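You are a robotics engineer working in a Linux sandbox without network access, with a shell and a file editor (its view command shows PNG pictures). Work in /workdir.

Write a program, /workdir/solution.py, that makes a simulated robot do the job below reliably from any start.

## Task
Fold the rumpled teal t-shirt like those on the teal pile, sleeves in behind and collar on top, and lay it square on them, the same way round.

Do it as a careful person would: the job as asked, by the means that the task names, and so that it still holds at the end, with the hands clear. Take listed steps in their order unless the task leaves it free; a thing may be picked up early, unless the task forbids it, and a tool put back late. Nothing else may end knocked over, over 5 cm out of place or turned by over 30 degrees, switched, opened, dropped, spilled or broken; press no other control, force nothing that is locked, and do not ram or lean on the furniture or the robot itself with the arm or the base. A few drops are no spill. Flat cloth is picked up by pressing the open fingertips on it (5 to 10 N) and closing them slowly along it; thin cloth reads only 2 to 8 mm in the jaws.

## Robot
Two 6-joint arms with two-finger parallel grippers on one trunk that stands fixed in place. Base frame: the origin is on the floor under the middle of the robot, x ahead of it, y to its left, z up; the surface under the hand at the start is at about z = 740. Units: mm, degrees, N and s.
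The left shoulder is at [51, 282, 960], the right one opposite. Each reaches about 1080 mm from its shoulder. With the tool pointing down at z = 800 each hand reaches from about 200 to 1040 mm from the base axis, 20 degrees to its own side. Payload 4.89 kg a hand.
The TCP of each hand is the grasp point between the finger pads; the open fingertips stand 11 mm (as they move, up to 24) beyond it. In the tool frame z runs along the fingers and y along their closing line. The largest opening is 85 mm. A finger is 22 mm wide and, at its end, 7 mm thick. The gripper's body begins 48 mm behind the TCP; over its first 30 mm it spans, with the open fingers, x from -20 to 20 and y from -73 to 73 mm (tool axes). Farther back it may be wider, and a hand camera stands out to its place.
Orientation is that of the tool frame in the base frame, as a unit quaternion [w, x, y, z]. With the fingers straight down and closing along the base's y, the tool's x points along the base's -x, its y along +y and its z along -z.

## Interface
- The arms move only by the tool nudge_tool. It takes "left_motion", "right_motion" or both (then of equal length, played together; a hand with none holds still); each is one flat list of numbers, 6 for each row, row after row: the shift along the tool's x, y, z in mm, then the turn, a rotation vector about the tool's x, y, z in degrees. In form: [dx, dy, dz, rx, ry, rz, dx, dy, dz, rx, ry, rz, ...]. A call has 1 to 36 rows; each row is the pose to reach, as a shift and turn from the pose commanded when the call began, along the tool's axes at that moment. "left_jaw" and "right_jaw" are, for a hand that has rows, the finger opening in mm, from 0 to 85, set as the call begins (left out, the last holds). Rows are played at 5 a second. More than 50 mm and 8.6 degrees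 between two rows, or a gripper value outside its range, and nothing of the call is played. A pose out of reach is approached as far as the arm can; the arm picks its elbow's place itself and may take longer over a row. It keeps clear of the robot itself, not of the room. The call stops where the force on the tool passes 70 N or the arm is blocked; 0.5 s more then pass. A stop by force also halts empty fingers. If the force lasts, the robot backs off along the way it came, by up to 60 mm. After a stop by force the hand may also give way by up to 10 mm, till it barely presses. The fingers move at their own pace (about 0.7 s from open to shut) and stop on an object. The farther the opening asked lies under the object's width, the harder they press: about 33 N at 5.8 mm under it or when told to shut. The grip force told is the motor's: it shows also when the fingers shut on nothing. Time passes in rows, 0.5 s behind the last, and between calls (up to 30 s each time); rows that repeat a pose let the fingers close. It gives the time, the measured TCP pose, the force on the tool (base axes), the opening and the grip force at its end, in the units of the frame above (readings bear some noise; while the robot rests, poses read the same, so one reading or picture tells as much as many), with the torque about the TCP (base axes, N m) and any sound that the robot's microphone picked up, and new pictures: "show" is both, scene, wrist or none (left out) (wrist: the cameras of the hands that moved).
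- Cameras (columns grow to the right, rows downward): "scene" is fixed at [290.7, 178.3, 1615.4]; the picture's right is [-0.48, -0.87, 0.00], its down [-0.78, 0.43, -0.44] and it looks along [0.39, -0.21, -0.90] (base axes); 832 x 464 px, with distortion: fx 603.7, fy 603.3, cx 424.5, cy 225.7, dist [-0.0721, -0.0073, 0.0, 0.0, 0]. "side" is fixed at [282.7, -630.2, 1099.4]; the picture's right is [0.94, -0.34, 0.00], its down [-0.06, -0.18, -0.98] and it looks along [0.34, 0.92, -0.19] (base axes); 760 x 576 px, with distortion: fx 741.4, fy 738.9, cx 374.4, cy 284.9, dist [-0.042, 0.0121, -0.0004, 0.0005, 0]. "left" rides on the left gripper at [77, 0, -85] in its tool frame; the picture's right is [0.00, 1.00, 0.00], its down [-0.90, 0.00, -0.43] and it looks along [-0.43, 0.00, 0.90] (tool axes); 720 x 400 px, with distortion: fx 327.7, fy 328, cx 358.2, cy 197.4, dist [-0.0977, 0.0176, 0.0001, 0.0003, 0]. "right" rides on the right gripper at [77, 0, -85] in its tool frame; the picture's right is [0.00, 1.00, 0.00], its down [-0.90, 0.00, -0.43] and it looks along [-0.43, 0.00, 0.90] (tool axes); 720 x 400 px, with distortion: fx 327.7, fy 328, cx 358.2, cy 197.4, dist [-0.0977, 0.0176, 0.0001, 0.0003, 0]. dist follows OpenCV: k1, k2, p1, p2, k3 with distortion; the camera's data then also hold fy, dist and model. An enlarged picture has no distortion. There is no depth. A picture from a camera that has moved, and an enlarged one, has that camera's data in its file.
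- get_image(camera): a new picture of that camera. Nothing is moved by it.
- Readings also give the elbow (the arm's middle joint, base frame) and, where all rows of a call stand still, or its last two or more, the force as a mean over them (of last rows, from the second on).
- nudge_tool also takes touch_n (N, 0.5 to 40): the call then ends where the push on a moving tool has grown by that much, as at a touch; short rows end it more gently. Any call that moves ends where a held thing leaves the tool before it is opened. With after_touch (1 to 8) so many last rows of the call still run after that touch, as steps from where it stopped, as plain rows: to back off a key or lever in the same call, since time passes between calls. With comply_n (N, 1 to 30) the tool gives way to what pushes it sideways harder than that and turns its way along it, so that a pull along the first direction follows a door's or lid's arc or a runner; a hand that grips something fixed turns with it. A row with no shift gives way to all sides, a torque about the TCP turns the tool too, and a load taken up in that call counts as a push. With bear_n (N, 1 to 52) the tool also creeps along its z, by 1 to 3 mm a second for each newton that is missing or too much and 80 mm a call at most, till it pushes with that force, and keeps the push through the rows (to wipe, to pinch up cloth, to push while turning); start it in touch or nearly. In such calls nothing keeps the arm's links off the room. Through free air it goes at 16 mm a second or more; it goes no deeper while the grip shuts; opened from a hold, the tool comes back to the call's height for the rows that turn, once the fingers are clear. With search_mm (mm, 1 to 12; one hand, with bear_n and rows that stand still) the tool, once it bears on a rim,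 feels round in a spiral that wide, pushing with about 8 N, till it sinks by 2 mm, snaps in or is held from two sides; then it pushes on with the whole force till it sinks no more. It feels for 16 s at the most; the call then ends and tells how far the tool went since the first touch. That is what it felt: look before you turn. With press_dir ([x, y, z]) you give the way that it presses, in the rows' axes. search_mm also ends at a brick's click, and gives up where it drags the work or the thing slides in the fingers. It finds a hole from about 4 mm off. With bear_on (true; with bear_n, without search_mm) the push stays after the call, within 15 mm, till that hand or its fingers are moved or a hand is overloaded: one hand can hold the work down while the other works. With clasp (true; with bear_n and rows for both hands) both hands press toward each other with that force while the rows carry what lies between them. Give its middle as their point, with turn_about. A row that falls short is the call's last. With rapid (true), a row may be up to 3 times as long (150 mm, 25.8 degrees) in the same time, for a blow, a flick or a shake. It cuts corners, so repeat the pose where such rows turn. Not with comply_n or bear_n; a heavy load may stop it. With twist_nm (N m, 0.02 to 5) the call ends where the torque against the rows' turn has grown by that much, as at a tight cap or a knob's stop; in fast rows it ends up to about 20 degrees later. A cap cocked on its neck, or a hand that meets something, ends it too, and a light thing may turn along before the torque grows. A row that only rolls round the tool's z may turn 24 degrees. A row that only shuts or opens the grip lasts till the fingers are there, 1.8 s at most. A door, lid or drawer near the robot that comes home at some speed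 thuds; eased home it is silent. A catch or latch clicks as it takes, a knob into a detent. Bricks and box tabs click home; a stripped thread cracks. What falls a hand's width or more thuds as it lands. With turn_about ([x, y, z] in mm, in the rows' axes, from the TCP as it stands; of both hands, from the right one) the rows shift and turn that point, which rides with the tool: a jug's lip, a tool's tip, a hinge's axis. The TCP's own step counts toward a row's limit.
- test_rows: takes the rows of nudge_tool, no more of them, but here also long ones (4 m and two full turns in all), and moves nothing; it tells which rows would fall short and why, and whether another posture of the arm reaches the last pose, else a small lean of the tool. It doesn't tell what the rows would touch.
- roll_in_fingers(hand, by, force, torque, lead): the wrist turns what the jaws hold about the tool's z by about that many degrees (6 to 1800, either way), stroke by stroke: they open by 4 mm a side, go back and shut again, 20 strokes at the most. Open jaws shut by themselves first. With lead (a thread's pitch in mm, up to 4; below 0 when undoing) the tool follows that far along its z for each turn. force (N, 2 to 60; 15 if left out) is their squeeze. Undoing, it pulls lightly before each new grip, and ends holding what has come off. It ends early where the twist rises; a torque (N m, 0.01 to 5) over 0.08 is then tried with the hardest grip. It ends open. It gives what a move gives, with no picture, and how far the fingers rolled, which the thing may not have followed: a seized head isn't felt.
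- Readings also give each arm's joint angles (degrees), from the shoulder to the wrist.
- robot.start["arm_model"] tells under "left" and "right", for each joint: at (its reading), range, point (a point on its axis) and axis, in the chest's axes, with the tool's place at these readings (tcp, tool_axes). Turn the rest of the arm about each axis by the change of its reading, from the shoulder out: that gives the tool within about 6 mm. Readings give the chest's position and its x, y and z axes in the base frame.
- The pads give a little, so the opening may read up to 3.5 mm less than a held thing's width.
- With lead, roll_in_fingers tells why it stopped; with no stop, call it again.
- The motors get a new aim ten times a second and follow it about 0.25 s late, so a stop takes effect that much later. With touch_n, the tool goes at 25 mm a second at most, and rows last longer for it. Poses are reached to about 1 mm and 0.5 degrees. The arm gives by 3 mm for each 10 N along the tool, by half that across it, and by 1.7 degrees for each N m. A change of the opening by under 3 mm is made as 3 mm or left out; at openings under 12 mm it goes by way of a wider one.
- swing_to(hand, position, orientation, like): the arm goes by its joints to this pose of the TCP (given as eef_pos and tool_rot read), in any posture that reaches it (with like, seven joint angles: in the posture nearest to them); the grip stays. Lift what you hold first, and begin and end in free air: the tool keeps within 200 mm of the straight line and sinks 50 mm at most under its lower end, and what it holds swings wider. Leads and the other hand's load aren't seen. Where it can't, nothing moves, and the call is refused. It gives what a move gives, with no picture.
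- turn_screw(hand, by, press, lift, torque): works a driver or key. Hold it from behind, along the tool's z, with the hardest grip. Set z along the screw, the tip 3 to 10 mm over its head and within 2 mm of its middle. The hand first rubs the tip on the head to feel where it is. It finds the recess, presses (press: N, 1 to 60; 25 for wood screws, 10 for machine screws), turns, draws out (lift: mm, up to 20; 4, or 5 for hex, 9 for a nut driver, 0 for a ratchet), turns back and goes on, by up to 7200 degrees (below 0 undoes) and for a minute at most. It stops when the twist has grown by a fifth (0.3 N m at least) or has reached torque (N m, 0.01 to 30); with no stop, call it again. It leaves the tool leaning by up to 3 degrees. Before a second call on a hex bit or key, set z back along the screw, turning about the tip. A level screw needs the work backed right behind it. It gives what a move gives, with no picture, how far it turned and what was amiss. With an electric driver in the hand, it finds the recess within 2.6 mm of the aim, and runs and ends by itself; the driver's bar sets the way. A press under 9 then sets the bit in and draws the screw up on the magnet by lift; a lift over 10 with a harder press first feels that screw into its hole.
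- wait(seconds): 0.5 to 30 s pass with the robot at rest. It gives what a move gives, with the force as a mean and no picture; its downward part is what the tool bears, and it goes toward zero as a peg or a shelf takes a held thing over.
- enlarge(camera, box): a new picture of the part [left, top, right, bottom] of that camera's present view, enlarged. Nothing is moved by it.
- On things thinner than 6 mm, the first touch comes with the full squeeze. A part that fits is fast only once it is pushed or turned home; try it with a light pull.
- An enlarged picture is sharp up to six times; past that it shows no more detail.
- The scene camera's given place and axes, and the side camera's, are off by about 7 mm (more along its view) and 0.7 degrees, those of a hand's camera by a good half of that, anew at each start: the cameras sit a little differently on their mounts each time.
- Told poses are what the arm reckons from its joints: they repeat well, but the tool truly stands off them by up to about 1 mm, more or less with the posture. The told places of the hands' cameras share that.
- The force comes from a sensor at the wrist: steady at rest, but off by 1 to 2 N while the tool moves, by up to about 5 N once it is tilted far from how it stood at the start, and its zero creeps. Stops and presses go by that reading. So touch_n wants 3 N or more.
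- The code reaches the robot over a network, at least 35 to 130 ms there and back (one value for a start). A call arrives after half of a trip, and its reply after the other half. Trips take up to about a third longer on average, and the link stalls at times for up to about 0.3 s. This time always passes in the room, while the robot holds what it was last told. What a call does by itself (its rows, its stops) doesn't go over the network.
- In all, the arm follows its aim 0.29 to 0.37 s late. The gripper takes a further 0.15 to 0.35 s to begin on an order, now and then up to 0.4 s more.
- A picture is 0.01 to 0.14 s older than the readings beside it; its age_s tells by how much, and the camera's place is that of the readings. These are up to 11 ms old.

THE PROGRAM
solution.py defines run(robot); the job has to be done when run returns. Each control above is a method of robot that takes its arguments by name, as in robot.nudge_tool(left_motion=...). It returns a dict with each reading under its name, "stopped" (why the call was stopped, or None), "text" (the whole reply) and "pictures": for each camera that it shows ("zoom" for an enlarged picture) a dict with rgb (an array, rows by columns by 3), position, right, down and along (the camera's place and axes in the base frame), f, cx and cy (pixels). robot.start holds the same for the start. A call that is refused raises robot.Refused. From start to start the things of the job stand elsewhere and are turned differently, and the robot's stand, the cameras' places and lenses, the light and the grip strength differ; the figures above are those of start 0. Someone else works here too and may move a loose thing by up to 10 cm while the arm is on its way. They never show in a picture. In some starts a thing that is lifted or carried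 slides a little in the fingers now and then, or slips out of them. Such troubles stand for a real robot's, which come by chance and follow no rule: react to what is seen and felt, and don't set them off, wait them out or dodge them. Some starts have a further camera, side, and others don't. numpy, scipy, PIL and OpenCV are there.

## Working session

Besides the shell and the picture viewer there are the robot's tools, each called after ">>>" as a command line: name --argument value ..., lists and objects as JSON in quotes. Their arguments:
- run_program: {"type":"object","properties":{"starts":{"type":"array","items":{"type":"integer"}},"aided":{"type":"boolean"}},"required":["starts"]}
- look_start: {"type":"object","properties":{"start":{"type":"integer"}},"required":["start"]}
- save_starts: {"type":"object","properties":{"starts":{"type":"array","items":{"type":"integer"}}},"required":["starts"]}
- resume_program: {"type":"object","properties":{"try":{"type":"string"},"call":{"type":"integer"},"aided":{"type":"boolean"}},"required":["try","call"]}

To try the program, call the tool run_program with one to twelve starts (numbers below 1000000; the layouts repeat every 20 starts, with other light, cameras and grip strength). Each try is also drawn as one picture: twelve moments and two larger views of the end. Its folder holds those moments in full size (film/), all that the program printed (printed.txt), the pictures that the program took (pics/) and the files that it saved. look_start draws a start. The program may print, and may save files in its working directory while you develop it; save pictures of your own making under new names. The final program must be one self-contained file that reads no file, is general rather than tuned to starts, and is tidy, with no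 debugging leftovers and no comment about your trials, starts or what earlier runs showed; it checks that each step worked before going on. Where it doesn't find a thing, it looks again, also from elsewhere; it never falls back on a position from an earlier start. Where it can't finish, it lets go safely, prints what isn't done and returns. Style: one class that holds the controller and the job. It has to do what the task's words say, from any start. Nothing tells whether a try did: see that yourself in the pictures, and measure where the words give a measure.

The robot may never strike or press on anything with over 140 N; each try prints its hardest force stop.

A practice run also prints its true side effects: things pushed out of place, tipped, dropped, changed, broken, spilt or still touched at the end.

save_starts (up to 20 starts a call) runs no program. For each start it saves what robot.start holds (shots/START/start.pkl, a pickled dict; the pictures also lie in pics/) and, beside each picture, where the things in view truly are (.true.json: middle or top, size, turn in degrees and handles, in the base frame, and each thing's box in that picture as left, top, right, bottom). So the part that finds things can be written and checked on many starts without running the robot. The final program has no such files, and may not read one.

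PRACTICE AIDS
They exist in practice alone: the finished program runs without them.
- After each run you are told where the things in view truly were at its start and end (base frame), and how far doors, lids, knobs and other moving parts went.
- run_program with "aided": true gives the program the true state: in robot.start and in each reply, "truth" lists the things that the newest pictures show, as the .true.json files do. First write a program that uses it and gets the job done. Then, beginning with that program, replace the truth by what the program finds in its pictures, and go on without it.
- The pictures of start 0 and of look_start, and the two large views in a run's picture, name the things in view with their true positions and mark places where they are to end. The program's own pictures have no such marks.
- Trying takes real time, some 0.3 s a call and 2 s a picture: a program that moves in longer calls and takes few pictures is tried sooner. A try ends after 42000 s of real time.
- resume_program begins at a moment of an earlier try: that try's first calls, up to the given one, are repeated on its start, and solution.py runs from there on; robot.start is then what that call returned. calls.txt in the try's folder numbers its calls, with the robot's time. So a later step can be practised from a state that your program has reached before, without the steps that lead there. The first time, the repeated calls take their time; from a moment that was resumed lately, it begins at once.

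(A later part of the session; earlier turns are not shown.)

```bash
cd /workdir; sed -n 800,1162p dev/core.py
```

```text
            self.check_grip(*HANDS)
            span += step
            self.move(stage_at(span), speed=130)
            if self.tension() - slack > 3:
                return span - min((self.tension() - slack - 3) * 4, step)
        return span

    def lay(self, origin, heading, way, span):
        """Takes both hands along a way; at its end they come nearer together."""
        self.move(*self.abreast(origin, heading, way[:-1], span), *self.abreast(origin, heading, way[-1:], min(span, 440)),
                  speed=350, ramp=0.2)

    def lay_out(self):
        """With both hands holding, lays the shirt out and takes the corners at its lower end.
        Where that end is the shoulders, returns the shirt's points and its lettering's frame."""
        older, newer = self.holders()
        reaches = [(hand, along + 220j * SIDE[hand], height) for hand in HANDS for along, height in (LONG_LAY[-1], (60, 0))]
        origin, heading = self.plan(rectangle(-60, 420, 265), reaches, np.arange(-30, 31, 10))
        self.shirt = origin + 200 * heading
        start = max(LONG_LAY[0][0], (330 - origin.real) / heading.real)
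        span = self.pull_taut(lambda span: self.abreast(origin, heading, [(start, LONG_LAY[0][1])], span)[0], 50)
        crosswise, self.crosswise = self.crosswise, False
        by_hem = span < HEM_SPAN and not crosswise
        way = begun_at(LONG_LAY, start) if by_hem else [(max(along, start), height) for along, height in LAY]
        self.lay(origin, heading, way, span)
        if by_hem:
            return self.study_end(*self.turn_face_up(origin, heading, way, span))
        dropped = self.stop_of(older)[0]
        self.release(older)
        points, tip = self.see_end(older, origin + max(70, start + 120) * heading, -heading)
        hem = None if crosswise else self.find_hem(points, origin + 210 * heading, -heading)
        local = (tip - origin) / heading
        if local.real > 230:
            return None
        if hem:
            self.release(newer)
            return self.take_corners(hem, HEM_INSET)
        if local.imag * SIDE[newer] > 60:
            self.release(newer)
            return self.take_corners({newer: tip, older: dropped})
        return self.take_second(older, tip)

    def turn_face_up(self, origin, heading, way, span):
        """Lays the shirt the other way if its back is on top, and lets go; returns where its
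        end lies and in which direction."""
        end, direction = origin + heading * way[0][0], -heading
        if self.lies_face_down(end + 210 * heading):
            way = [(way[0][0] + way[-1][0] - along, height) for along, height in way]
            self.move(*self.abreast(origin, heading, way[:1], span), speed=400, ramp=0.6, rest=3)
            self.check_grip(*HANDS)
            end, direction = np.mean([self.stop_of(hand)[0] for hand in HANDS]), heading
            self.lay(origin, heading, begun_at(way, ((end - origin) / heading).real), span)
        self.release(*HANDS)
        return end, direction

    def study_end(self, end, direction):
        """The shirt's points and its lettering's frame if the shoulders lie at the laid end;
        else takes the corners that lie there."""
        points, frame = self.measure_shirt(end - 150 * direction, direction, direction)
        if frame:
            return points, *frame
        tip = points[(points / direction).real.argmax()]
        hem = self.find_hem(points, end - 370 * direction, direction)
        return self.take_corners(hem, HEM_INSET) if hem else self.take_first(tip)

    def spread(self):
        """Works on the shirt until its shoulders lie flat; returns its points and its lettering's frame."""
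        for _ in range(16):
            if self.reading['t'] > LAST_STEP:
                break
            try:
                shirt = (self.take_heap, self.take_tail, self.lay_out)[len(self.holders())]()
                if shirt:
                    return shirt
            except RuntimeError as trouble:
                self.note(trouble)
                self.shirt = self.work_middle
                empty = [hand for hand in HANDS if hand not in self.holders()]
                if self.setbacks % 3 == 0:
                    self.let_go()
                elif empty:
                    self.release(*empty)
        raise RuntimeError('the shirt did not open out')

    # -------------------------------------------------------------- the pile

    def side_way(self):
        """The way that lays the side folds, as (shift from the pile's middle, height, lag of the
        hand at the fold end, lean of the hand at the collar end and of that hand). Shifts and leans
        count away and, in their imaginary part, toward the collar. The one hand lags, since the
        stiff fold hangs out ahead of its leaning fingers."""
        half = self.pile_width / 2
        return ((-118 + 25j, 515, 45, -35 + 5j, 45), (-33 + 25j, 455, 45, -14 + 5j, 45),
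                (half - 52 + 25j, 368, 68, 14, 45), (half - 21 + 25j, 320, 50, 22, 45),
                (half - 21 + 25j, 235, 35, 22, 45), (15 + 10j, 132, 15, 30, 40 + 7j), (22 - half, 42, 0, 35, 35 + 10j))

    def side_grips(self, length):
        """Where the hands hold the line of a side fold, in the frame of the half-folded shirt.
        The grip toward the collar has to take in the hem, which lies underneath."""
        across = 1j * self.work_side * (self.pile_width / 2 - 12)
        overhang = np.clip(2 * length - self.collar - HEM_HOLD, self.collar - FOLDED_HEM_HOLD, 125)
        return {self.eye: length / 2 - overhang + across, OTHER[self.eye]: 28 - length / 2 + across}

    def side_stages(self, grips, facings, short):
        """The stages of the side folds; all but the last stay short by some distance."""
        way = self.side_way()
        near, far = self.eye, OTHER[self.eye]
        span = abs(grips[near] - grips[far])

        def on_table(vector):
            return vector.real * self.away + vector.imag * self.pile_heading

        stages = []
        for index, (shift, height, lag, *leans) in enumerate(way):
            place = self.pile + on_table(shift + 1j * grips[near].real - short * (index < len(way) - 1))
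            places = place, place - on_table(complex(lag, np.sqrt(span ** 2 - lag ** 2)))
            # Hands that hold close together keep their wrists apart.
            leans[1] += 1j * max(WRIST_ROOM - span, 0) / 4 * (leans[1].imag > 0)
            stages.append({hand: (place, self.pile_top + height, facings[hand], on_table(lean))
                           for hand, place, lean in zip((near, far), places, leans)})
        return stages

    def shortfall(self, grips):
        """By how much the hands stay short of the way that lays the side folds."""
        for short in range(0, 400, 5):
            stages = self.side_stages(grips, dict.fromkeys(HANDS, 1), short)[:-1]
            if all(self.distance(hand, *stage[hand][:2]) < SIDE_REACH for stage in stages for hand in HANDS):
                return short
        raise RuntimeError('the pile is out of reach')

    def slide_needed(self):
        short = self.shortfall(self.side_grips(self.pile_length))
        return short if short > EASY_SHORTFALL else 0

    def slide_pile(self, distance):
        """Pushes the pile by the open fingers, away from the free table or, below 0, toward it."""
        hand = self.eye
        facing = np.sign(distance) * self.away
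        lean, contact = (15 * self.away, 14) if distance > 0 else (40 * self.away, 24)
        touching = self.pile - 6 * self.pile_heading - facing * (self.pile_width / 2 + contact)
        low = 8 + self.tip_depth(85, lean)

        def stop(ahead, height):
            return {hand: (touching + ahead * facing, height, facing, lean)}

        # Behind the pile there may be a wall; before it, the hand keeps off the shirt on top.
        start = 45 if distance < 0 else -26
        self.move({**stop(start, 260), OTHER[hand]: self.parking(OTHER[hand])}, stop(start, self.pile_top + 70), jaws={hand: 85})
        self.move(stop(-26, self.pile_top + 45), stop(-26, low), speed=100, touch_n=12)
        self.move(stop(abs(distance), low), speed=90, ramp=0.2)
        self.pile += distance * self.away
        # Fingers that the pile has pried apart end the first move early, as they spring back.
        self.try_to(self.move, stop(abs(distance) - 25, low + 10), stop(abs(distance) - 25, 200))
        self.move(stop(abs(distance) - 25, 260))

    def bring_pile_near(self):
        """Draws the pile toward the free table, if both hands cannot reach over it."""
        for _ in range(3):
            self.find_pile_again()
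            slide = self.slide_needed()
            if not slide:
                return
            self.pile_home = self.pile_home or self.pile
            self.slide_pile(-slide)
        raise RuntimeError('the pile does not come within reach')

    def see_stack(self):
        """A view of the pile with the shirt on it: its places, its mask and the print."""
        places = grid(self.pile, self.pile_heading, 260, 260)
        cloth, ink = self.cloth_and_ink(self.top_view(self.look(self.pile, self.away), places, self.pile_top + 22))
        found = patches(morph(cloth, cv2.MORPH_OPEN, 8), 40000)
        if not found:
            raise RuntimeError('the pile is not seen')
        return places, found[0], ink

    def put_pile_back(self):
        """Pushes the pile back to where it stood."""
        for _ in range(3):
            if self.pile_home is None:
                return
            self.slide_pile(((self.pile_home - self.pile) / self.away).real)
            places, stack, _ = self.see_stack()
            astray = np.median(((places[stack] - self.pile) / self.away).real)
            if abs(astray) < 25:
                self.pile_home = None
            else:
                self.pile += astray * self.away
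        if self.pile_home:
            raise RuntimeError('the pile is not back in its place')

    # --------------------------------------------------------------- folding

    @staticmethod
    def shoulder_grip(points, side):
        """A place far out on a shoulder, in the lettering's frame, at which it lies flat."""
        across = np.arange(*SHOULDER_GRIP, 4)
        edge = np.array([points.real[abs(points.imag - side * line) < 3].max(initial=0) for line in across])
        misfit = abs(edge - np.interp(across, *np.transpose(SHOULDER_LINE)))
        best = np.where(misfit > 60, np.inf, misfit - 0.4 * across).argmin()
        if misfit[best] > 60:
            raise RuntimeError('a shoulder does not lie flat')
        return complex(edge[best] - 19, side * across[best])

    @staticmethod
    def half_fold_way(length):
        """The way that lays the hem and then the chest over it, as (along, height, lean)."""
        fold, chest = -length / 2, length - GRIP_TO_COLLAR
        end, hem = fold + chest, fold + GRIP_TO_HEM - chest - 20
        return ((hem + 40, GRIP_TO_HEM + 45), (hem - 90, GRIP_TO_HEM - 40), (fold - 35, chest + 25),
                (fold - 10, chest - 15, 10), (end - 40, 105, 25), (end - 8, 65, 25), (end, 34, 20))

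    def fold_in_half(self, points, lettering, heading):
        """Lifts the shirt by its shoulders and lays the chest over the hem; returns its frame."""
        sense = 1 if heading.real > 0 else -1
        grips = {hand: self.shoulder_grip((points - lettering) / heading, sense * SIDE[hand]) for hand in HANDS}
        self.pinch({hand: (lettering + heading * grip, sense * heading) for hand, grip in grips.items()})
        self.check_grip(*HANDS)
        length = self.pile_length
        way, side_grips = self.half_fold_way(length), self.side_grips(length)
        reaches = [(hand, along + 190j * sense * SIDE[hand], height) for hand in HANDS for along, height, *_ in way[1:]]
        reaches += [(hand, grip + behind, 0) for hand, grip in side_grips.items() for behind in (0, -CAMERA_ROOM)]
        slide = self.slide_needed()
        angles = np.arange(35, 86 if slide > LONG_SLIDE else 76, 10) if sense > 0 else np.arange(95, 146, 10)
        cloth = np.r_[rectangle(-length / 2, length / 2 - 50, 225), rectangle(0, length / 2, 90)]
        origin, heading = self.plan(cloth, reaches, -self.work_side * angles, slide)
        self.shirt = origin
        middle = origin + 0.5j * heading * sum(grip.imag for grip in grips.values())
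        span = self.pull_taut(lambda span: self.abreast(middle, heading, way[:1], span, sense)[0], 30) - 15
        self.move(*self.abreast(middle, heading, way, span, sense), speed=250, ramp=0.4)
        self.release(*HANDS)
        return origin, heading

    def see_chest(self, near, heading):
        """The points of the half-folded shirt, and its lettering's frame."""
        points, frame = self.measure_shirt(near, heading, 1j * heading)
        if not frame:
            raise RuntimeError('the print does not lie flat')
        return points, *frame

    def fold_to_length(self, points, lettering, heading):
        """Folds the shirt in half till it is as long as the pile, with its collar spread out;
        returns its lettering's frame and its length."""
        for slack in (0, 5, 11):
            points, lettering, heading = self.see_chest(*self.fold_in_half(points, lettering, heading))
            local = (points - lettering) / heading
            fold = np.median([local.real[abs(local.imag - across) < 3].min(initial=0) for across in range(-120, 121, 20)])
            tips = [local.real[abs(local.imag - across) < 40].max(initial=0) for across in (-70, 70)]
            self.collar = np.clip(tips, *COLLAR).mean()
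            length = self.collar - fold
            if self.collar > SPREAD_COLLAR - 1.5 * slack and -12 - slack < length - self.pile_length < 18 + slack:
                return lettering, heading, length
        raise RuntimeError('the half fold has the wrong length')

    def fold_onto_pile(self, middle, heading, length):
        """Lifts the half-folded shirt along one side fold and lays it on the pile, sides under."""
        grips = self.side_grips(length)
        self.pinch({hand: (middle + heading * grip, heading) for hand, grip in grips.items()}, opening=80)
        if self.reading[self.eye + '_grip_width'] < FOUR_PLIES:
            self.release(self.eye, opening=80)
            grips[self.eye] -= 35
            self.pinch({self.eye: (middle + heading * (grips[self.eye] + 1j * self.work_side * GATHER), heading)}, opening=80)
        self.check_grip(*HANDS)
        facings = {hand: self.stop_of(hand)[2] / heading * self.pile_heading for hand in HANDS}
        stages = self.side_stages(grips, facings, self.shortfall(grips))
        self.move(*self.hoist(stages[0]), speed=400, ramp=0.6, rest=2)
        self.check_grip(*HANDS)
        self.move(*stages[1:], speed=250, ramp=0.4)
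        self.check_grip(*HANDS)
        self.release(*HANDS, opening=35)

    def pat_flat(self):
        """Presses lightly on the laid shirt where its folds and the grips leave it puffed up."""
        hand = self.eye
        for along, across in PATS:
            place = self.pile + along * self.pile_heading + across * self.away
            lean = 25 * self.away * (across > 0)
            if lean and self.overreach(hand, place, 0) > 0:
                continue
            above, near, low = ({hand: (place, self.pile_top + height, self.away, lean)} for height in (150, 100, 22))
            self.move({**above, OTHER[hand]: self.parking(OTHER[hand])}, near, jaws={hand: 60})
            self.move(low, speed=25, touch_n=10)
            self.move(above)

    def inspect(self):
        """The flaws of the shirt on the pile, each as a share of what a neat fold allows."""
        places, stack, ink = self.see_stack()
        lettering, heading, score = self.match_print(places, ink)
        offset = (lettering - self.pile) / self.pile_heading + self.collar - self.pile_length / 2
        bulges = []
        for quarter, allowed in enumerate(BULGES):
            cloth = np.rot90(stack, quarter)
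            edge = PIXEL * cloth.argmax(0)[cloth.any(0)]
            bulges.append((np.median(edge) - edge.min()) / allowed)
        return {'its print is creased or hidden': (1 - score) / 0.09,
                'it lies off the middle': max(abs(offset.real) / 27, abs(offset.imag) / 17),
                'it lies askew': abs(np.angle(heading / self.pile_heading, deg=True)) / 4.6,
                'it overhangs the pile': self.off_pile(places[stack]).max() / 22,
                'a part sticks out': max(bulges)}

    # --------------------------------------------------------------- the job

    def note(self, trouble):
        self.setbacks += 1
        print('Setback:', trouble)

    def let_go(self):
        """Lays whatever the hands hold on the free table and opens them."""
        holding = self.holders()
        for hand in HANDS:
            if hand not in holding:
                self.release(hand)
                self.move({hand: self.parking(hand)})
        if holding:
            self.shirt = self.work_middle + (self.pile - (self.pile_home or self.pile)) / 2
            span = min(self.held_span(), 220) if len(holding) == 2 else 0
            stages = self.abreast(self.shirt, 1, ((60, 720), (60, 450), (-100, 130)), span)
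            self.move(*({hand: stage[hand] for hand in holding} for stage in stages), speed=400, ramp=0.2)
            self.release(*holding)

    def try_to(self, step, *arguments):
        """Does a step whose failure must not hold up the next."""
        try:
            step(*arguments)
        except RuntimeError as trouble:
            self.note(trouble)

    def attempt(self, on_pile):
        """One go at the whole fold; returns what is amiss with the shirt on the pile."""
        if self.shirt is None:
            self.survey()
        else:
            self.unfold(on_pile)
        lettering, heading, length = self.fold_to_length(*self.spread())
        self.bring_pile_near()
        if self.pile_home:
            _, lettering, heading = self.see_chest(lettering, heading)
        self.fold_onto_pile(lettering + heading * (self.collar - length / 2), heading, length)
        self.try_to(self.pat_flat)
        return [flaw for flaw, share in self.inspect().items() if share > 1]

    def do_job(self):
        on_pile = False
        for _ in range(5):
            try:
                faults, on_pile = self.attempt(on_pile), True
            except RuntimeError as trouble:
                self.note(trouble)
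                faults, on_pile = [str(trouble)], False
                self.try_to(self.let_go)
            if self.holders():
                self.try_to(self.release, *HANDS)
            self.try_to(self.put_pile_back)
            if not faults or self.reading['t'] > LAST_ATTEMPT:
                break
            print('Beginning again:', '; '.join(faults))
        self.try_to(self.move, {hand: self.parking(hand) for hand in HANDS})
        if self.pile_home:
            faults.append('the pile is not back in its place')
        print('Not done: ' + '; '.join(faults) if faults else 'The shirt lies folded on the pile.')


def run(robot):
    ShirtFolder(robot).do_job()
```

```bash
cd /workdir; ls runs | tail -5; ls runs/016* ; cat dev/batch10.py; cat dev/wrap.py; cat tools/regrips.py; cat /tmp/c.py; cat tools/crops.py; nproc
```

```text
016_start227
016_start230
016_start231
016_start234
016_start237
runs/016_start220:
calls.pkl
calls.txt
film
film.png
index.pkl
log.txt
pics
printed.txt
solution.py
state.pkl
v001_left.jpg
v001_right.jpg
v002_left.jpg
v002_right.jpg
v003_left.jpg
v003_right.jpg
v005_left.jpg
v013_left.jpg
v015_left.jpg
v017_left.jpg
v019_left.jpg
v025_side.jpg
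v026_scene.jpg
v027_right.jpg
v028_right.jpg
v038_side.jpg
v039_scene.jpg
v041_side.jpg
v042_scene.jpg
v044_left.jpg
v045_left.jpg
v055_side.jpg
v056_scene.jpg
v058_side.jpg
v059_scene.jpg
v061_right.jpg
v063_left.jpg
v063_right.jpg
v070_side.jpg
v071_scene.jpg
v073_side.jpg
v074_scene.jpg
v075_scene.jpg
v077_side.jpg
v078_scene.jpg
v080_side.jpg
v081_scene.jpg
v084_left.jpg
v092_side.jpg
v093_scene.jpg
v095_side.jpg
v096_scene.jpg
v098_side.jpg
v099_scene.jpg
v101_left.jpg
v108_side.jpg
v109_scene.jpg
v111_side.jpg
v112_scene.jpg
v114_side.jpg
v115_scene.jpg
v117_left.jpg
v119_left.jpg
v124_side.jpg
v125_scene.jpg
v127_side.jpg
v128_scene.jpg
v130_side.jpg
v131_scene.jpg
v142_left.jpg
v144_scene.jpg
v145_side.jpg

runs/016_start221:
calls.pkl
calls.txt
film
film.png
index.pkl
log.txt
pics
printed.txt
solution.py
state.pkl
v001_left.jpg
v001_right.jpg
v002_left.jpg
v002_right.jpg
v003_left.jpg
v003_right.jpg
v005_left.jpg
v013_left.jpg
v015_left.jpg
v017_left.jpg
v019_left.jpg
v025_side.jpg
v026_scene.jpg
v027_right.jpg
v028_right.jpg
v038_side.jpg
v039_scene.jpg
v041_side.jpg
v042_scene.jpg
v044_left.jpg
v045_left.jpg
v056_side.jpg
v057_scene.jpg
v059_side.jpg
v060_scene.jpg
v062_right.jpg
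v064_left.jpg
v064_right.jpg
v071_side.jpg
v072_scene.jpg
v074_side.jpg
v075_scene.jpg
v076_scene.jpg
v078_side.jpg
v079_scene.jpg
v081_side.jpg
v082_scene.jpg
v085_left.jpg
v094_side.jpg
v095_scene.jpg
v097_side.jpg
v098_scene.jpg
v100_side.jpg
v101_scene.jpg
v103_left.jpg
v105_left.jpg
v109_side.jpg
v110_scene.jpg
v114_left.jpg
v116_left.jpg
v121_side.jpg
v122_scene.jpg
v124_side.jpg
v125_scene.jpg
v127_side.jpg
v128_scene.jpg
v139_left.jpg
v143_side.jpg
v144_scene.jpg
v146_side.jpg
v147_scene.jpg
v150_left.jpg
v152_scene.jpg
v153_side.jpg

runs/016_start222:
calls.pkl
calls.txt
film
film.png
index.pkl
log.txt
pics
printed.txt
solution.py
state.pkl
v001_left.jpg
v001_right.jpg
v002_left.jpg
v002_right.jpg
v003_left.jpg
v003_right.jpg
v005_left.jpg
v013_left.jpg
v015_left.jpg
v017_left.jpg
v019_left.jpg
v025_side.jpg
v026_scene.jpg
v027_right.jpg
v028_right.jpg
v037_side.jpg
v038_scene.jpg
v040_side.jpg
v041_scene.jpg
v043_left.jpg
v044_left.jpg
v055_side.jpg
v056_scene.jpg
v058_side.jpg
v059_scene.jpg
v061_right.jpg
v063_left.jpg
v063_right.jpg
v070_side.jpg
v071_scene.jpg
v073_side.jpg
v074_scene.jpg
v075_scene.jpg
v077_side.jpg
v078_scene.jpg
v080_side.jpg
v081_scene.jpg
v084_left.jpg
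v092_side.jpg
v093_scene.jpg
v095_side.jpg
v096_scene.jpg
v098_side.jpg
v099_scene.jpg
v101_left.jpg
v108_side.jpg
v109_scene.jpg
v111_side.jpg
v112_scene.jpg
v114_side.jpg
v115_scene.jpg
v117_left.jpg
v119_left.jpg
v124_side.jpg
v125_scene.jpg
v127_side.jpg
v128_scene.jpg
v130_side.jpg
v131_scene.jpg
v139_left.jpg
v141_scene.jpg
v142_side.jpg

runs/016_start223:
calls.pkl
calls.txt
film
film.png
index.pkl
log.txt
pics
printed.txt
solution.py
state.pkl
v001_left.jpg
v001_right.jpg
v002_left.jpg
v002_right.jpg
v003_left.jpg
v003_right.jpg
v005_left.jpg
v013_left.jpg
v015_left.jpg
v017_left.jpg
v019_left.jpg
v025_side.jpg
v026_scene.jpg
v027_right.jpg
v028_right.jpg
v038_side.jpg
v039_scene.jpg
v041_side.jpg
v042_scene.jpg
v044_left.jpg
v045_left.jpg
v056_side.jpg
v057_scene.jpg
v059_side.jpg
v060_scene.jpg
v062_right.jpg
v064_left.jpg
v064_right.jpg
v071_side.jpg
v072_scene.jpg
v074_side.jpg
v075_scene.jpg
v076_scene.jpg
v078_side.jpg
v079_scene.jpg
v081_side.jpg
v082_scene.jpg
v085_left.jpg
v094_side.jpg
v095_scene.jpg
v097_side.jpg
v098_scene.jpg
v100_side.jpg
v101_scene.jpg
v103_left.jpg
v111_side.jpg
v112_scene.jpg
v114_side.jpg
v115_scene.jpg
v117_side.jpg
v118_scene.jpg
v120_left.jpg
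v122_left.jpg
v126_side.jpg
v127_scene.jpg
v131_left.jpg
v133_left.jpg
v142_side.jpg
v143_scene.jpg
v145_side.jpg
v146_scene.jpg
v148_side.jpg
v149_scene.jpg
v160_left.jpg
v164_side.jpg
v165_scene.jpg
v169_left.jpg
v171_scene.jpg
v172_side.jpg

runs/016_start224:
calls.pkl
calls.txt
film
film.png
index.pkl
log.txt
pics
printed.txt
solution.py
state.pkl
v001_left.jpg
v001_right.jpg
v002_left.jpg
v002_right.jpg
v003_left.jpg
v003_right.jpg
v005_left.jpg
v013_left.jpg
v015_left.jpg
v017_left.jpg
v019_left.jpg
v025_side.jpg
v026_scene.jpg
v027_right.jpg
v028_right.jpg
v037_side.jpg
v038_scene.jpg
v040_side.jpg
v041_scene.jpg
v043_left.jpg
v044_left.jpg
v054_side.jpg
v055_scene.jpg
v057_side.jpg
v058_scene.jpg
v060_right.jpg
v062_left.jpg
v062_right.jpg
v070_side.jpg
v071_scene.jpg
v073_side.jpg
v074_scene.jpg
v075_scene.jpg
v077_side.jpg
v078_scene.jpg
v080_side.jpg
v081_scene.jpg
v084_left.jpg
v092_side.jpg
v093_scene.jpg
v095_side.jpg
v096_scene.jpg
v098_side.jpg
v099_scene.jpg
v101_left.jpg
v103_left.jpg
v108_side.jpg
v109_scene.jpg
v111_side.jpg
v112_scene.jpg
v114_side.jpg
v115_scene.jpg
v126_left.jpg
v128_scene.jpg
v129_side.jpg

runs/016_start225:
calls.pkl
calls.txt
film
film.png
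index.pkl
log.txt
pics
printed.txt
solution.py
state.pkl
v001_left.jpg
v001_right.jpg
v002_left.jpg
v002_right.jpg
v003_left.jpg
v003_right.jpg
v005_left.jpg
v013_left.jpg
v015_left.jpg
v017_left.jpg
v019_left.jpg
v026_side.jpg
v027_scene.jpg
v028_right.jpg
v029_right.jpg
v038_side.jpg
v039_scene.jpg
v041_side.jpg
v042_scene.jpg
v044_left.jpg
v045_left.jpg
v055_side.jpg
v056_scene.jpg
v058_side.jpg
v059_scene.jpg
v061_right.jpg
v063_left.jpg
v063_right.jpg
v074_side.jpg
v075_scene.jpg
v077_side.jpg
v078_scene.jpg
v080_left.jpg
v081_left.jpg
v084_side.jpg
v085_scene.jpg
v086_left.jpg
v087_left.jpg
v096_side.jpg
v097_scene.jpg
v099_side.jpg
v100_scene.jpg
v102_right.jpg
v104_left.jpg
v104_right.jpg
v114_side.jpg
v115_scene.jpg
v117_side.jpg
v118_scene.jpg
v120_left.jpg
v122_left.jpg
v122_right.jpg
v129_side.jpg
v130_scene.jpg
v132_side.jpg
v133_scene.jpg
v134_scene.jpg
v136_side.jpg
v137_scene.jpg
v139_side.jpg
v140_scene.jpg
v143_left.jpg
v152_side.jpg
v153_scene.jpg
v155_side.jpg
v156_scene.jpg
v158_side.jpg
v159_scene.jpg
v161_left.jpg
v169_side.jpg
v170_scene.jpg
v172_side.jpg
v173_scene.jpg
v174_scene.jpg
v175_side.jpg

runs/016_start226:
calls.pkl
calls.txt
film
film.png
index.pkl
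log.txt
pics
printed.txt
solution.py
state.pkl
v001_left.jpg
v001_right.jpg
v002_left.jpg
v002_right.jpg
v003_left.jpg
v003_right.jpg
v005_left.jpg
v013_left.jpg
v015_left.jpg
v017_left.jpg
v019_left.jpg
v025_side.jpg
v026_scene.jpg
v027_right.jpg
v028_right.jpg
v038_side.jpg
v039_scene.jpg
v041_side.jpg
v042_scene.jpg
v044_left.jpg
v045_left.jpg
v055_side.jpg
v056_scene.jpg
v058_side.jpg
v059_scene.jpg
v061_right.jpg
v063_left.jpg
v063_right.jpg
v070_side.jpg
v071_scene.jpg
v073_side.jpg
v074_scene.jpg
v075_scene.jpg
v077_side.jpg
v078_scene.jpg
v080_side.jpg
v081_scene.jpg
v084_left.jpg
v092_side.jpg
v093_scene.jpg
v095_side.jpg
v096_scene.jpg
v098_side.jpg
v099_scene.jpg
v101_left.jpg
v103_left.jpg
v107_side.jpg
v108_scene.jpg
v112_left.jpg
v114_left.jpg
v119_side.jpg
v120_scene.jpg
v122_side.jpg
v123_scene.jpg
v125_side.jpg
v126_scene.jpg
v137_left.jpg
v141_side.jpg
v142_scene.jpg
v146_left.jpg
v148_scene.jpg
v149_side.jpg

runs/016_start227:
calls.pkl
calls.txt
film
film.png
index.pkl
log.txt
pics
printed.txt
solution.py
state.pkl
v001_left.jpg
v001_right.jpg
v002_left.jpg
v002_right.jpg
v003_left.jpg
v003_right.jpg
v005_left.jpg
v013_left.jpg
v015_left.jpg
v017_left.jpg
v019_left.jpg
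v026_side.jpg
v027_scene.jpg
v028_right.jpg
v029_right.jpg
v039_side.jpg
v040_scene.jpg
v042_side.jpg
v043_scene.jpg
v045_left.jpg
v046_left.jpg
v057_side.jpg
v058_scene.jpg
v060_side.jpg
v061_scene.jpg
v063_right.jpg
v065_left.jpg
v065_right.jpg
v073_side.jpg
v074_scene.jpg
v076_side.jpg
v077_scene.jpg
v078_scene.jpg
v080_side.jpg
v081_scene.jpg
v083_side.jpg
v084_scene.jpg
v087_left.jpg
v095_side.jpg
v096_scene.jpg
v098_side.jpg
v099_scene.jpg
v101_side.jpg
v102_scene.jpg
v104_left.jpg
v106_left.jpg
v115_side.jpg
v116_scene.jpg
v118_side.jpg
v119_scene.jpg
v121_side.jpg
v122_scene.jpg
v133_left.jpg
v135_scene.jpg
v136_side.jpg

runs/016_start230:
calls.pkl
calls.txt
film
film.png
index.pkl
log.txt
pics
printed.txt
solution.py
state.pkl
v001_left.jpg
v001_right.jpg
v002_left.jpg
v002_right.jpg
v003_left.jpg
v003_right.jpg
v005_left.jpg
v013_left.jpg
v015_left.jpg
v017_left.jpg
v019_left.jpg
v026_side.jpg
v027_scene.jpg
v028_right.jpg
v029_right.jpg
v039_side.jpg
v040_scene.jpg
v042_side.jpg
v043_scene.jpg
v045_left.jpg
v046_left.jpg
v056_side.jpg
v057_scene.jpg
v059_side.jpg
v060_scene.jpg
v062_right.jpg
v064_left.jpg
v064_right.jpg
v071_side.jpg
v072_scene.jpg
v074_side.jpg
v075_scene.jpg
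v076_scene.jpg
v078_side.jpg
v079_scene.jpg
v081_side.jpg
v082_scene.jpg
v085_left.jpg
v095_side.jpg
v096_scene.jpg
v098_side.jpg
v099_scene.jpg
v101_side.jpg
v102_scene.jpg
v104_left.jpg
v106_left.jpg
v115_side.jpg
v116_scene.jpg
v118_side.jpg
v119_scene.jpg
v121_side.jpg
v122_scene.jpg
v133_left.jpg
v135_scene.jpg
v136_side.jpg

runs/016_start231:
calls.pkl
calls.txt
film
film.png
index.pkl
log.txt
pics
printed.txt
solution.py
state.pkl
v001_left.jpg
v001_right.jpg
v002_left.jpg
v002_right.jpg
v003_left.jpg
v003_right.jpg
v005_left.jpg
v013_left.jpg
v015_left.jpg
v017_left.jpg
v019_left.jpg
v026_side.jpg
v027_scene.jpg
v028_right.jpg
v029_right.jpg
v039_side.jpg
v040_scene.jpg
v042_side.jpg
v043_scene.jpg
v045_left.jpg
v046_left.jpg
v056_side.jpg
v057_scene.jpg
v059_side.jpg
v060_scene.jpg
v062_right.jpg
v064_left.jpg
v064_right.jpg
v072_side.jpg
v073_scene.jpg
v075_side.jpg
v076_scene.jpg
v077_scene.jpg
v079_side.jpg
v080_scene.jpg
v082_side.jpg
v083_scene.jpg
v086_left.jpg
v094_side.jpg
v095_scene.jpg
v097_side.jpg
v098_scene.jpg
v100_side.jpg
v101_scene.jpg
v103_left.jpg
v104_side.jpg
v105_scene.jpg
v111_left.jpg
v113_right.jpg
v120_side.jpg
v121_scene.jpg
v122_left.jpg
v126_left.jpg
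v133_side.jpg
v134_scene.jpg
v135_right.jpg
v136_right.jpg
v145_side.jpg
v146_scene.jpg
v148_side.jpg
v149_scene.jpg
v151_left.jpg
v152_left.jpg
v162_side.jpg
v163_scene.jpg
v165_side.jpg
v166_scene.jpg
v168_right.jpg
v170_left.jpg
v170_right.jpg
v177_side.jpg
v178_scene.jpg
v180_side.jpg
v181_scene.jpg
v182_scene.jpg
v183_side.jpg

runs/016_start234:
calls.pkl
calls.txt
film
film.png
index.pkl
log.txt
pics
printed.txt
solution.py
state.pkl
v001_left.jpg
v001_right.jpg
v002_left.jpg
v002_right.jpg
v003_left.jpg
v003_right.jpg
v005_left.jpg
v013_left.jpg
v015_left.jpg
v017_left.jpg
v019_left.jpg
v026_side.jpg
v027_scene.jpg
v028_right.jpg
v029_right.jpg
v039_side.jpg
v040_scene.jpg
v042_side.jpg
v043_scene.jpg
v045_left.jpg
v046_left.jpg
v057_side.jpg
v058_scene.jpg
v060_side.jpg
v061_scene.jpg
v063_right.jpg
v065_left.jpg
v065_right.jpg
v072_side.jpg
v073_scene.jpg
v075_side.jpg
v076_scene.jpg
v077_scene.jpg
v079_side.jpg
v080_scene.jpg
v082_side.jpg
v083_scene.jpg
v086_left.jpg
v094_side.jpg
v095_scene.jpg
v097_side.jpg
v098_scene.jpg
v100_side.jpg
v101_scene.jpg
v103_left.jpg
v110_side.jpg
v111_scene.jpg
v113_side.jpg
v114_scene.jpg
v116_side.jpg
v117_scene.jpg
v119_left.jpg
v121_left.jpg
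v125_side.jpg
v126_scene.jpg
v130_left.jpg
v132_left.jpg
v137_side.jpg
v138_scene.jpg
v140_side.jpg
v141_scene.jpg
v143_side.jpg
v144_scene.jpg
v155_left.jpg
v159_side.jpg
v160_scene.jpg
v164_left.jpg
v166_scene.jpg
v167_side.jpg

runs/016_start237:
calls.pkl
calls.txt
film
film.png
index.pkl
log.txt
pics
printed.txt
solution.py
state.pkl
v001_left.jpg
v001_right.jpg
v002_left.jpg
v002_right.jpg
v003_left.jpg
v003_right.jpg
v005_left.jpg
v013_left.jpg
v015_left.jpg
v017_left.jpg
v019_left.jpg
v027_side.jpg
v028_scene.jpg
v029_right.jpg
v030_right.jpg
v040_side.jpg
v041_scene.jpg
v043_side.jpg
v044_scene.jpg
v046_left.jpg
v047_left.jpg
v058_side.jpg
v059_scene.jpg
v061_side.jpg
v062_scene.jpg
v064_right.jpg
v066_left.jpg
v066_right.jpg
v074_side.jpg
v075_scene.jpg
v077_side.jpg
v078_scene.jpg
v079_scene.jpg
v081_side.jpg
v082_scene.jpg
v084_side.jpg
v085_scene.jpg
v088_left.jpg
v097_side.jpg
v098_scene.jpg
v100_side.jpg
v101_scene.jpg
v103_side.jpg
v104_scene.jpg
v106_left.jpg
v108_left.jpg
v112_side.jpg
v113_scene.jpg
v117_left.jpg
v119_left.jpg
v128_side.jpg
v129_scene.jpg
v131_side.jpg
v132_scene.jpg
v134_side.jpg
v135_scene.jpg
v142_side.jpg
v143_scene.jpg
v145_left.jpg
v149_side.jpg
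v150_scene.jpg
v154_left.jpg
v156_scene.jpg
v157_side.jpg
from wrap import *
VAR={k:dict(regrip=k in(5,7,3,17),refold=k in(0,11,14,2)) for k in range(20)}
class F(Logged):
    forced=False; refolded=False
    def pinch(s,g,opening=OPENING,level=0):
        super().pinch(g,opening,level)
        core.FOUR_PLIES=99 if s.V['regrip'] else 5.5
    def fold_to_length(s,*a):
        if s.V['refold'] and not s.refolded:
            s.refolded=True; a=s.see_chest(*s.fold_in_half(*a))
        return super().fold_to_length(*a)
    def see_chest(s,*a):
        o=points,lettering,heading=super().see_chest(*a); local=(points-lettering)/heading
        fold=np.median([local.real[abs(local.imag-x)<3].min(initial=0) for x in range(-120,121,20)])
        tips=[local.real[abs(local.imag-x)<40].max(initial=0) for x in (-70,70)]; c=np.clip(tips,*COLLAR).mean()
        s.tell('c%d/%d'%(c-fold,c)); return o
    def inspect(s):
        super().inspect(); return {}
def run(robot):
    F.V=dict(VAR[start_number()%20])
    drive(robot,F,9000)
"""Logging wrapper for practice runs."""
import os,re,time,pickle,traceback,inspect,numpy as np
import core
from core import *
class TimeUp(Exception): pass
def R(x): return np.round(x).astype(int).tolist() if not np.iscomplexobj(x) else complex(np.round(x))
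class Spy:
    def __init__(s,r,limit):
        s.r=r; s.start=r.start; s.Refused=r.Refused; s.calls=[]; s.t0=time.time(); s.f=open('log.txt','a'); s.t=r.start['t']; s.limit=limit; s.truth=None; s.n=0; s.np=0; s.index=[]
    def log(s,*a): print('[%d|%.0f|%.1f]'%(s.n,time.time()-s.t0,s.t),*a,file=s.f,flush=True)
    def where(s):
        return '/'.join(f.function for f in reversed(inspect.stack(0)) if f.filename.endswith('core.py') and f.function not in('send','do_job','spread','move'))
    def call(s,n,k,extra=False):
        if time.time()-s.t0>s.limit and not extra: raise TimeUp
        o=getattr(s.r,n)(**k); s.n+=1; s.t=o.get('t',s.t); w=s.where()
        if not extra: s.calls.append((n,k,o))
        if 'left_eef_pos' in o:
            s.log(w,' '.join('%s%s F%s w%.1f'%(h[0].upper(),R(o[h+'_eef_pos']),R(o[h+'_contact_force']),o[h+'_grip_width']) for h in HANDS),o['stopped'] or '', *['| '+l[:160] for l in o.get('text','').split('\n') if re.search('short|reach|block|clear',l)])
        for c,p in (o.get('pictures') or {}).items():
            s.np+=1; name='v%03d_%s.jpg'%(s.n,c); cv2.imwrite(name,p['rgb'][...,::-1],[1,92]); s.index.append((name,w,s.t,{a:b for a,b in p.items() if a!='rgb'}))
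        for t in o.get('truth') or []:
            if t['name']=='teal t-shirt':
                if not s.truth or t.get('own_corners')!=s.truth.get('own_corners'): s.log('   TRUTH',{a:b for a,b in t.items() if a not in('box','name')})
                s.truth=t
        return o
    def __getattr__(s,n): return lambda **k:s.call(n,k)
    def snap(s,*cams):
        for c in cams:
            if c in s.start['pictures']: s.call('get_image',dict(camera=c),True)
    def dump(s): pickle.dump((s.start,s.calls),open('calls.pkl','wb')); pickle.dump(s.index,open('index.pkl','wb'))
class Logged(ShirtFolder):
    V={}; story=[]
    def log(s,*a): s.robot.log('  ',*a)
    def tell(s,x): s.story.append(x); s.log('STORY',x)
    def holding(s): return any(0.3<s.reading[h+'_grip_width']<20 for h in HANDS)
    def move(s,*st,**k):
        if s.V.get('split') and k.get('speed')==250 and len(st)>4:
            n=len(st)//3
            for part in (st[:n],st[n:2*n],st[2*n:]): super().move(*part,**dict(k,ramp=0.2)); s.robot.snap('side','scene')
            return {}
        o=super().move(*st,**k)
        if s.holding() and k.get('speed')in(250,350,380,400) or k.get('speed')==90: s.robot.snap('side','scene')
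        return o
    def plan(s,*a):
        o,h=super().plan(*a); s.log('plan',R(o),R(np.angle(h,deg=True))); return o,h
    def find_corner(s,*a):
        t,i=super().find_corner(*a); s.log('corner',R(t),R(np.angle(i,deg=True))); return t,i
    def view_end(s,*a):
        p,t=super().view_end(*a); s.log('end',R(t),'expected',R(a[1])); return p,t
    def pull_taut(s,*a):
        o=super().pull_taut(*a); s.log('TAUT',round(o),s.holders()); s.story.append('T%d'%o); s.robot.snap('side','scene'); return o
    def take_heap(s): s.tell('heap'); return super().take_heap()
    def take_tail(s): s.tell('tail'); return super().take_tail()
    def take_from_pile(s): s.tell('frompile'); return super().take_from_pile()
    def fold_in_half(s,*a):
        s.tell('half'); o=super().fold_in_half(*a); s.robot.snap('side','scene'); return o
    def fold_onto_pile(s,m,h,l):
        s.log('short',s.shortfall(s.side_grips(l))); s.tell('pile')
        s.side_folds(m,h,l); s.robot.snap('side','scene')
    def fold_to_length(s,*a):
        p,h,l=super().fold_to_length(*a); s.log('half fold at',R(p),R(np.angle(h,deg=True)),'length',round(l),'pile',round(s.pile_length),'collar',round(s.collar)); s.tell('L%d/%d'%(l,s.collar)); return p,h,l
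    def side_folds(s,*a): super().fold_onto_pile(*a)
    def pinch(s,g,opening=OPENING,level=0):
        super().pinch(g,opening,level)
        if opening>70: s.tell('w%.1f/%.1f'%tuple(s.reading[h+'_grip_width'] for h in HANDS))
    def slide_pile(s,d): s.tell('slide%d'%d); super().slide_pile(d)
    def see_pile(s,*a,**k):
        o=super().see_pile(*a,**k); s.log('pile seen',R(o[0]),round(np.angle(o[1],deg=True),1),round(float(o[2]),2)); return o
    def lies_face_down(s,c):
        o=super().lies_face_down(c); s.tell('down' if o else 'up'); return o
    def note(s,t):
        super().note(t); s.log('TROUBLE',t); x='!'+str(t)[:28]
        if s.story.count(x)<2: s.story.append(x)
        s.robot.snap('side','scene')
    def find_hem(s,*a):
        o=ShirtFolder.find_hem(*a); s.log('hem',o and {h:R(p) for h,p in o.items()})
        if o: s.story.append('hem')
        return o
    def shoulder_grip(s,pts,side):
        if side<0: s.log('top edge',[round(pts.real[abs(pts.imag-a)<3].max(initial=-999)) for a in range(-320,321,40)])
        o=super().shoulder_grip(pts,side); s.log('grip',R(o)); return o
    def match_print(s,*a,**k):
        t=s.last_match=super().match_print(*a,**k); s.log('match',R(t[0]),round(np.angle(t[1],deg=True),1),round(float(t[2]),2)); return t
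    def inspect(s):
        o=super().inspect(); p,h,sc=s.last_match; off=(p+s.collar*h-s.pile)/s.pile_heading-s.pile_length/2
        s.log('OFFSET',R(off),round(np.angle(h/s.pile_heading,deg=True),1),round(float(sc),2),[round(float(x),1) for x in o.values()]); s.tell('flaws'+'/'.join('%.1f'%x for x in o.values())); return o
    def survey(s):
        super().survey(); s.log('survey',round(s.table,1),round(s.pile_top,1),R(s.pile),round(np.angle(s.pile_heading,deg=True),1),round(s.pile_length),round(s.pile_width),R(s.pile_print),np.round(s.eye_error,1))
    def let_go(s):
        s.log('LET GO')
        if time.time()-s.robot.t0>s.V.get('last_start',1e9): raise TimeUp
        super().let_go()
def drive(robot,cls,limit,job=lambda f:f.do_job()):
    spy=Spy(robot,limit); f=cls(spy)
    try: job(f)
    except TimeUp: print('time up',round(spy.t))
    except Exception: spy.log(traceback.format_exc()); print(traceback.format_exc()[-200:])
    try: spy.snap('scene','side')
    finally:
        spy.dump(); pickle.dump({k:v for k,v in f.__dict__.items() if k not in('robot',)},open('state.pkl','wb')); print(*f.story[:60],'end',round(spy.t),round(time.time()-spy.t0))
def start_number():
    m=re.search(r'start(\d+)',os.getcwd()); return int(m.group(1)) if m else 0
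import sys,re,glob,json; sys.path.insert(0,'/workdir/tools')
from top import *; from sheet import sheet; import geo
def truth_at(r,n):
    T=None
    for l in open(f'/workdir/runs/{r}/log.txt'):
        m=re.match(r'\[(\d+)\|',l)
        if m and int(m[1])<=n and 'TRUTH' in l: T=eval(l[l.index('{'):])
    return T
def regrips(r,H=220):
    idx=pickle.load(open(f'/workdir/runs/{r}/index.pkl','rb')); out=[]
    for l in open(f'/workdir/runs/{r}/log.txt'):
        m=re.match(r'\[(\d+)\|.*corner \((.*?)\)',l)
        if not m: continue
        n=int(m[1]); P=[i for i in idx if int(i[0][1:4])==n and i[0][5:-4] in('left','right')]
        if len(P)!=1: continue
        tip=complex(m[2]); mid=tip+90; im=top(r,n,mid,746,H,1.3,1.3); C=np.array(truth_at(r,n)['own_corners'])
        for i,c in enumerate(C): cv2.circle(im,px(complex(*c[:2]),mid,H,1.3),4,(0,0,255) if i<2 else (255,0,0),-1)
        cv2.drawMarker(im,px(tip,mid,H,1.3),(0,255,255),0,10); out.append((im,f'{r[4:]} {n} {P[0][0][5:-4]}'))
    return out
if __name__=='__main__':
    L=[]
    for r in sys.argv[2:]: L+=regrips(r)[:int(sys.argv[1])]
    sheet([a for a,b in L],'/workdir/view/a.png',6,300,[b for a,b in L])
import sys,pickle; sys.path.insert(0,'/workdir/tools')
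from crops import *
R=pickle.load(open('/tmp/crops.pkl','rb')); o=O()
def seams(q,l,h,z,hl,hw,c=185,s1=1.0,s2=3.5):
    v=o.top_view([q],grid(l+c*h,h,hl,hw),z); g=np.log(v.mean(2)+8)
    return np.float32(cv2.GaussianBlur(g,(0,0),s1)-cv2.GaussianBlur(g,(0,0),s2))
T=[]
for r in R:
    a=seams(*r['half'],4,36,76); p=seams(*r['pile'],38,36,76,c=180); b=seams(*r['top'],58,56,100)
    cl=lambda x:np.clip(x,-.04,.04)
    f=lambda t:max(cv2.matchTemplate(cl(b),cv2.warpAffine(cl(t),cv2.getRotationMatrix2D((t.shape[1]/2,t.shape[0]/2),an,1),t.shape[::-1]),cv2.TM_CCOEFF_NORMED).max() for an in (-6,0,6))
    s,s2=f(a),f(p); r['s']=s
    im=np.vstack([np.pad(a,((0,0),(12,12)))[::-1,::-1],b[::-1,::-1]]); im=cv2.cvtColor(cv2.resize(np.uint8(np.clip(128+im*2200,0,255)),None,fx=2,fy=2),cv2.COLOR_GRAY2BGR)
    cv2.putText(im,'%s %.2f %.2f'%(r['name'][4:],s,s2),(2,14),0,.5,(0,0,255),1); T.append((s,im))
T=[t[1] for t in sorted(T,key=lambda t:t[0])]
while len(T)%8: T.append(T[0]*0)
cv2.imwrite('/workdir/view/a.png',np.vstack([np.hstack(T[i:i+8]) for i in range(0,len(T),8)]))
"""Caches views, in the lettering's frame, of each half fold and the inspection that followed."""
import sys,pickle; sys.path.insert(0,'/workdir/tools')
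from fin2 import *
from core import *
class O(ShirtFolder):
    def __init__(s): s.table=740; s.pile_top=38; s.pile_heading=None; s.eye_error=0; s.work_side=-1; s.collar=262; s.eye='left'
    def look(s,*a,**k): return [s.p]
    def outward(s,*a): return 1
def one(d):
    n=int(re.search(r'start(\d+)',d)[1]); P=PILE[n%20]; out=[]
    if n%20==12: return out
    ps=sorted(glob.glob(d+'/pics/*_left.png')); o=O()
    try: o.p=pic(ps[5]); o.measure_pile(P)
    except Exception as e: return out
    pile=(o.p,o.pile+o.pile_heading*o.pile_print,o.pile_heading); half=None; tries=0
    for p in ps[7:]:
        o.p=q=pic(p)
        if q['position'][2]<1340: continue
        a=np.array(q['along']); tgt=complex(*q['position'][:2])+complex(a[0],a[1])/-a[2]*310; face=np.angle(complex(a[0],a[1]),deg=True)
        if 60<face<120 and half and abs(tgt.real-P.real)<110 and tgt.imag>300 and (n%20!=1 or tgt.imag>400):
            o.pile=complex(P.real,tgt.imag)
            try: places,stack,ink=o.see_stack()
            except RuntimeError: continue
            l,h,sc=o.match_print(places,ink)
            out.append(dict(name=d.split('/')[-1].replace('start','')+'/'+p[-12:-9],pile=pile,half=half,top=(q,l,h),score=sc,stamp=o.stamp)); half=None; continue
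        if abs(tgt.real-P.real)<120 and tgt.imag>330: continue
        keep=o.pile; o.pile=P+5000
        for ang in (45,75):
            pl=grid(tgt,turn(ang),300,300); ink=o.cloth_and_ink(o.top_view([q],pl,4))[1]*(pl.imag<min(P.imag-150,330))
            l,h,sc=o.match_print(pl,np.float32(ink))
            if sc>0.7 and np.angle(h,deg=True)>28: half=(q,l,h); break
        o.pile=keep
    return out
if __name__=='__main__':
    from multiprocessing import Pool
    R=sum(Pool(8).map(one,sorted(glob.glob('/workdir/runs/01[3456]_*'))),[]); pickle.dump(R,open('/tmp/crops.pkl','wb')); print(len(R),[r['name'] for r in R])
2
```

```bash
cd /workdir; cat tools/m3.py; cat tools/offline.py; cat tools/fin2.py; cat tools/ed.py
```

```text
import sys,os; sys.path.insert(0,'/workdir/dev'); os.makedirs('/tmp/mk',exist_ok=True); os.chdir('/tmp/mk')
import importlib,mockrun,wrap; B=importlib.import_module(sys.argv[1])
from mock import Mock
class Sp(wrap.Spy):
    def __getattr__(s,n): return getattr(s.r,n) if n in('P','E','draw','d','stage') else super().__getattr__(n)
    def __setattr__(s,n,v): setattr(s.r,n,v) if n in('stage','taut','on') else object.__setattr__(s,n,v)
    def snap(s,*c): pass
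class G(mockrun.F,B.F):
    def note(s,t): B.F.note(s,t)
for k in map(int,sys.argv[2:]):
    m=Mock(k); G.V=dict(B.VAR[k]); f=G(Sp(m,1e9)); f.story=[]; f.times=[]; f.plans=[]; f.flip=True; f.lat=0; f.n=0; m.stage='survey'
    f.do_job(); print(k,*f.story,round(m.d['t']),{' '.join(a):b for a,b in m.warn.items() if b[0]>5 and a[0]!='survey'})
"""Half-fold and inspection figures of unaided tries, from their saved pictures."""
import sys; sys.path.insert(0,'/workdir/tools')
from fin2 import *
from core import *
class O(ShirtFolder):
    def __init__(s): s.table=740; s.pile_top=38; s.pile_heading=None; s.eye_error=0; s.work_side=-1; s.collar=262; s.eye='left'
    def look(s,*a,**k): return [s.p]
    def outward(s,*a): return 1
    def match_print(s,*a,**k): s.m=super().match_print(*a,**k); return s.m
for d in sorted(sum((glob.glob('/workdir/runs/'+a+'*') for a in sys.argv[1:]),[])):
    n=int(re.search(r'start(\d+)',d)[1]); P=PILE[n%20]
    if n%20==12: continue
    ps=sorted(glob.glob(d+'/pics/*_left.png')); o=O(); o.p=pic(ps[5]); o.measure_pile(P); o.p=pic(ps[6]); o.find_pile_again(); out=[f'{n} pile {o.pile_length:.0f}x{o.pile_width:.0f}']
    half=None
    for p in ps[7:]:
        o.p=q=pic(p)
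        if q['position'][2]<1340: continue
        a=np.array(q['along']); f=unit(complex(*q['down'][:2])*-1); 
        c=complex(*q['position'][:2])-f*150*-1*-1
        tgt=complex(*q['position'][:2])+complex(a[0],a[1])/-a[2]*620*0.5
        face=np.angle(complex(a[0],a[1]),deg=True)
        if 60<face<120 and half and abs(tgt-o.pile)<90:
            r=o.inspect(); l,h,sc=o.m; off=(l-o.pile)/o.pile_heading+o.collar-o.pile_length/2
            out.append(f'\n     {p[-12:-9]} {half} pile {o.pile.real:.0f},{o.pile.imag:.0f} {np.angle(o.pile_heading,deg=True):.1f} | off {off.real:.0f},{off.imag:.0f} ang {np.angle(h/o.pile_heading,deg=True):.1f} sc {sc:.2f} '+'/'.join('%.1f'%x for x in r.values())); half=None; continue
        if half and abs(tgt.real-o.pile.real)<120 and tgt.imag>330:
            keep=o.pile; o.pile=complex(o.pile.real,tgt.imag)
            try: o.find_pile_again()
            except RuntimeError: o.pile=keep
            continue
        for ang in (45,75):
            try:
                pts,fr=o.measure_shirt(tgt,turn(ang),1)
            except RuntimeError: continue
            if fr and np.angle(fr[1],deg=True)>28:
                local=(pts-fr[0])/fr[1]
                fold=np.median([local.real[abs(local.imag-x)<3].min(initial=0) for x in range(-120,121,20)])
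                tips=[local.real[abs(local.imag-x)<40].max(initial=0) for x in (-70,70)]
                if not half:
                    o.collar=np.clip(tips,*COLLAR).mean(); L=o.collar-fold
                    g=o.side_grips(L); half=f'half {np.angle(fr[1],deg=True):.0f}deg L{L:.0f} c{o.collar:.0f} over {L/2-g["left"].real:.0f} span {abs(g["left"]-g["right"]):.0f}'
                break
    print(*out)
"""Rectified last left-hand picture of each unaided try, with the pile's true box; and the end scene view."""
import sys,glob,json,re,numpy as np,cv2
sys.path.insert(0,'/workdir/dev'); import core
PILE={**dict.fromkeys((0,5,7,8,9,18,19),650+386j),2:450+386j,4:550+386j,10:800+386j,14:800+436j,15:800+436j,16:700+436j,17:750+436j,13:750+486j,6:700+536j,3:750+586j,11:750+586j,1:600+736j,12:850-250j}
def pic(p):
    d=json.load(open(p[:-4]+'.json')); d['rgb']=cv2.imread(p)[:,:,::-1].copy(); 
    if 'scene' not in p and 'side' not in p: d['rgb']=d['rgb'][:core.FINGER_ROW]
    return d
F=core.ShirtFolder.__new__(core.ShirtFolder); F.table=740
def tile(p,P,h=60):
    core.PIXEL=1; pl=core.grid(P,1,240,200); core.PIXEL=2
    v=np.uint8(np.clip(F.top_view([pic(p)],pl,h)*1.3,0,255))[::-1,::-1].copy()
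    cv2.rectangle(v,(200-143,240-186),(200+143,240+186),(255,255,0),1)
    cv2.rectangle(v,(200-168,240-211),(200+168,240+211),(255,80,80),1)
    return v
if __name__=='__main__':
    T=[]
    for d in sorted(sum((glob.glob('/workdir/runs/'+a+'*') for a in sys.argv[1:]),[])):
        s=int(re.search(r'start(\d+)',d)[1]); P=PILE[s%20]
        ps=sorted(glob.glob(d+'/pics/*_left.png'))
        v=tile(ps[-1],P); cv2.putText(v,str(s),(5,20),0,0.7,(255,0,0),2); T.append(v)
    while len(T)%4: T.append(T[0]*0)
    cv2.imwrite('/workdir/view/a.png',np.vstack([np.hstack(T[i:i+4]) for i in range(0,len(T),4)])[:,:,::-1])
class Ed:
    def __init__(s,p): s.p=p; s.s=open(p).read()
    def rep(s,a,b,n=1):
        assert s.s.count(a)>=1,a
        if n: assert s.s.count(a)==n,(a,s.s.count(a))
        s.s=s.s.replace(a,b)
    def between(s,a,b,new):
        i=s.s.index(a); j=s.s.index(b,i) if b else len(s.s)
        s.s=s.s[:i]+new+s.s[j:]
    def save(s): open(s.p,'w').write(s.s)
```

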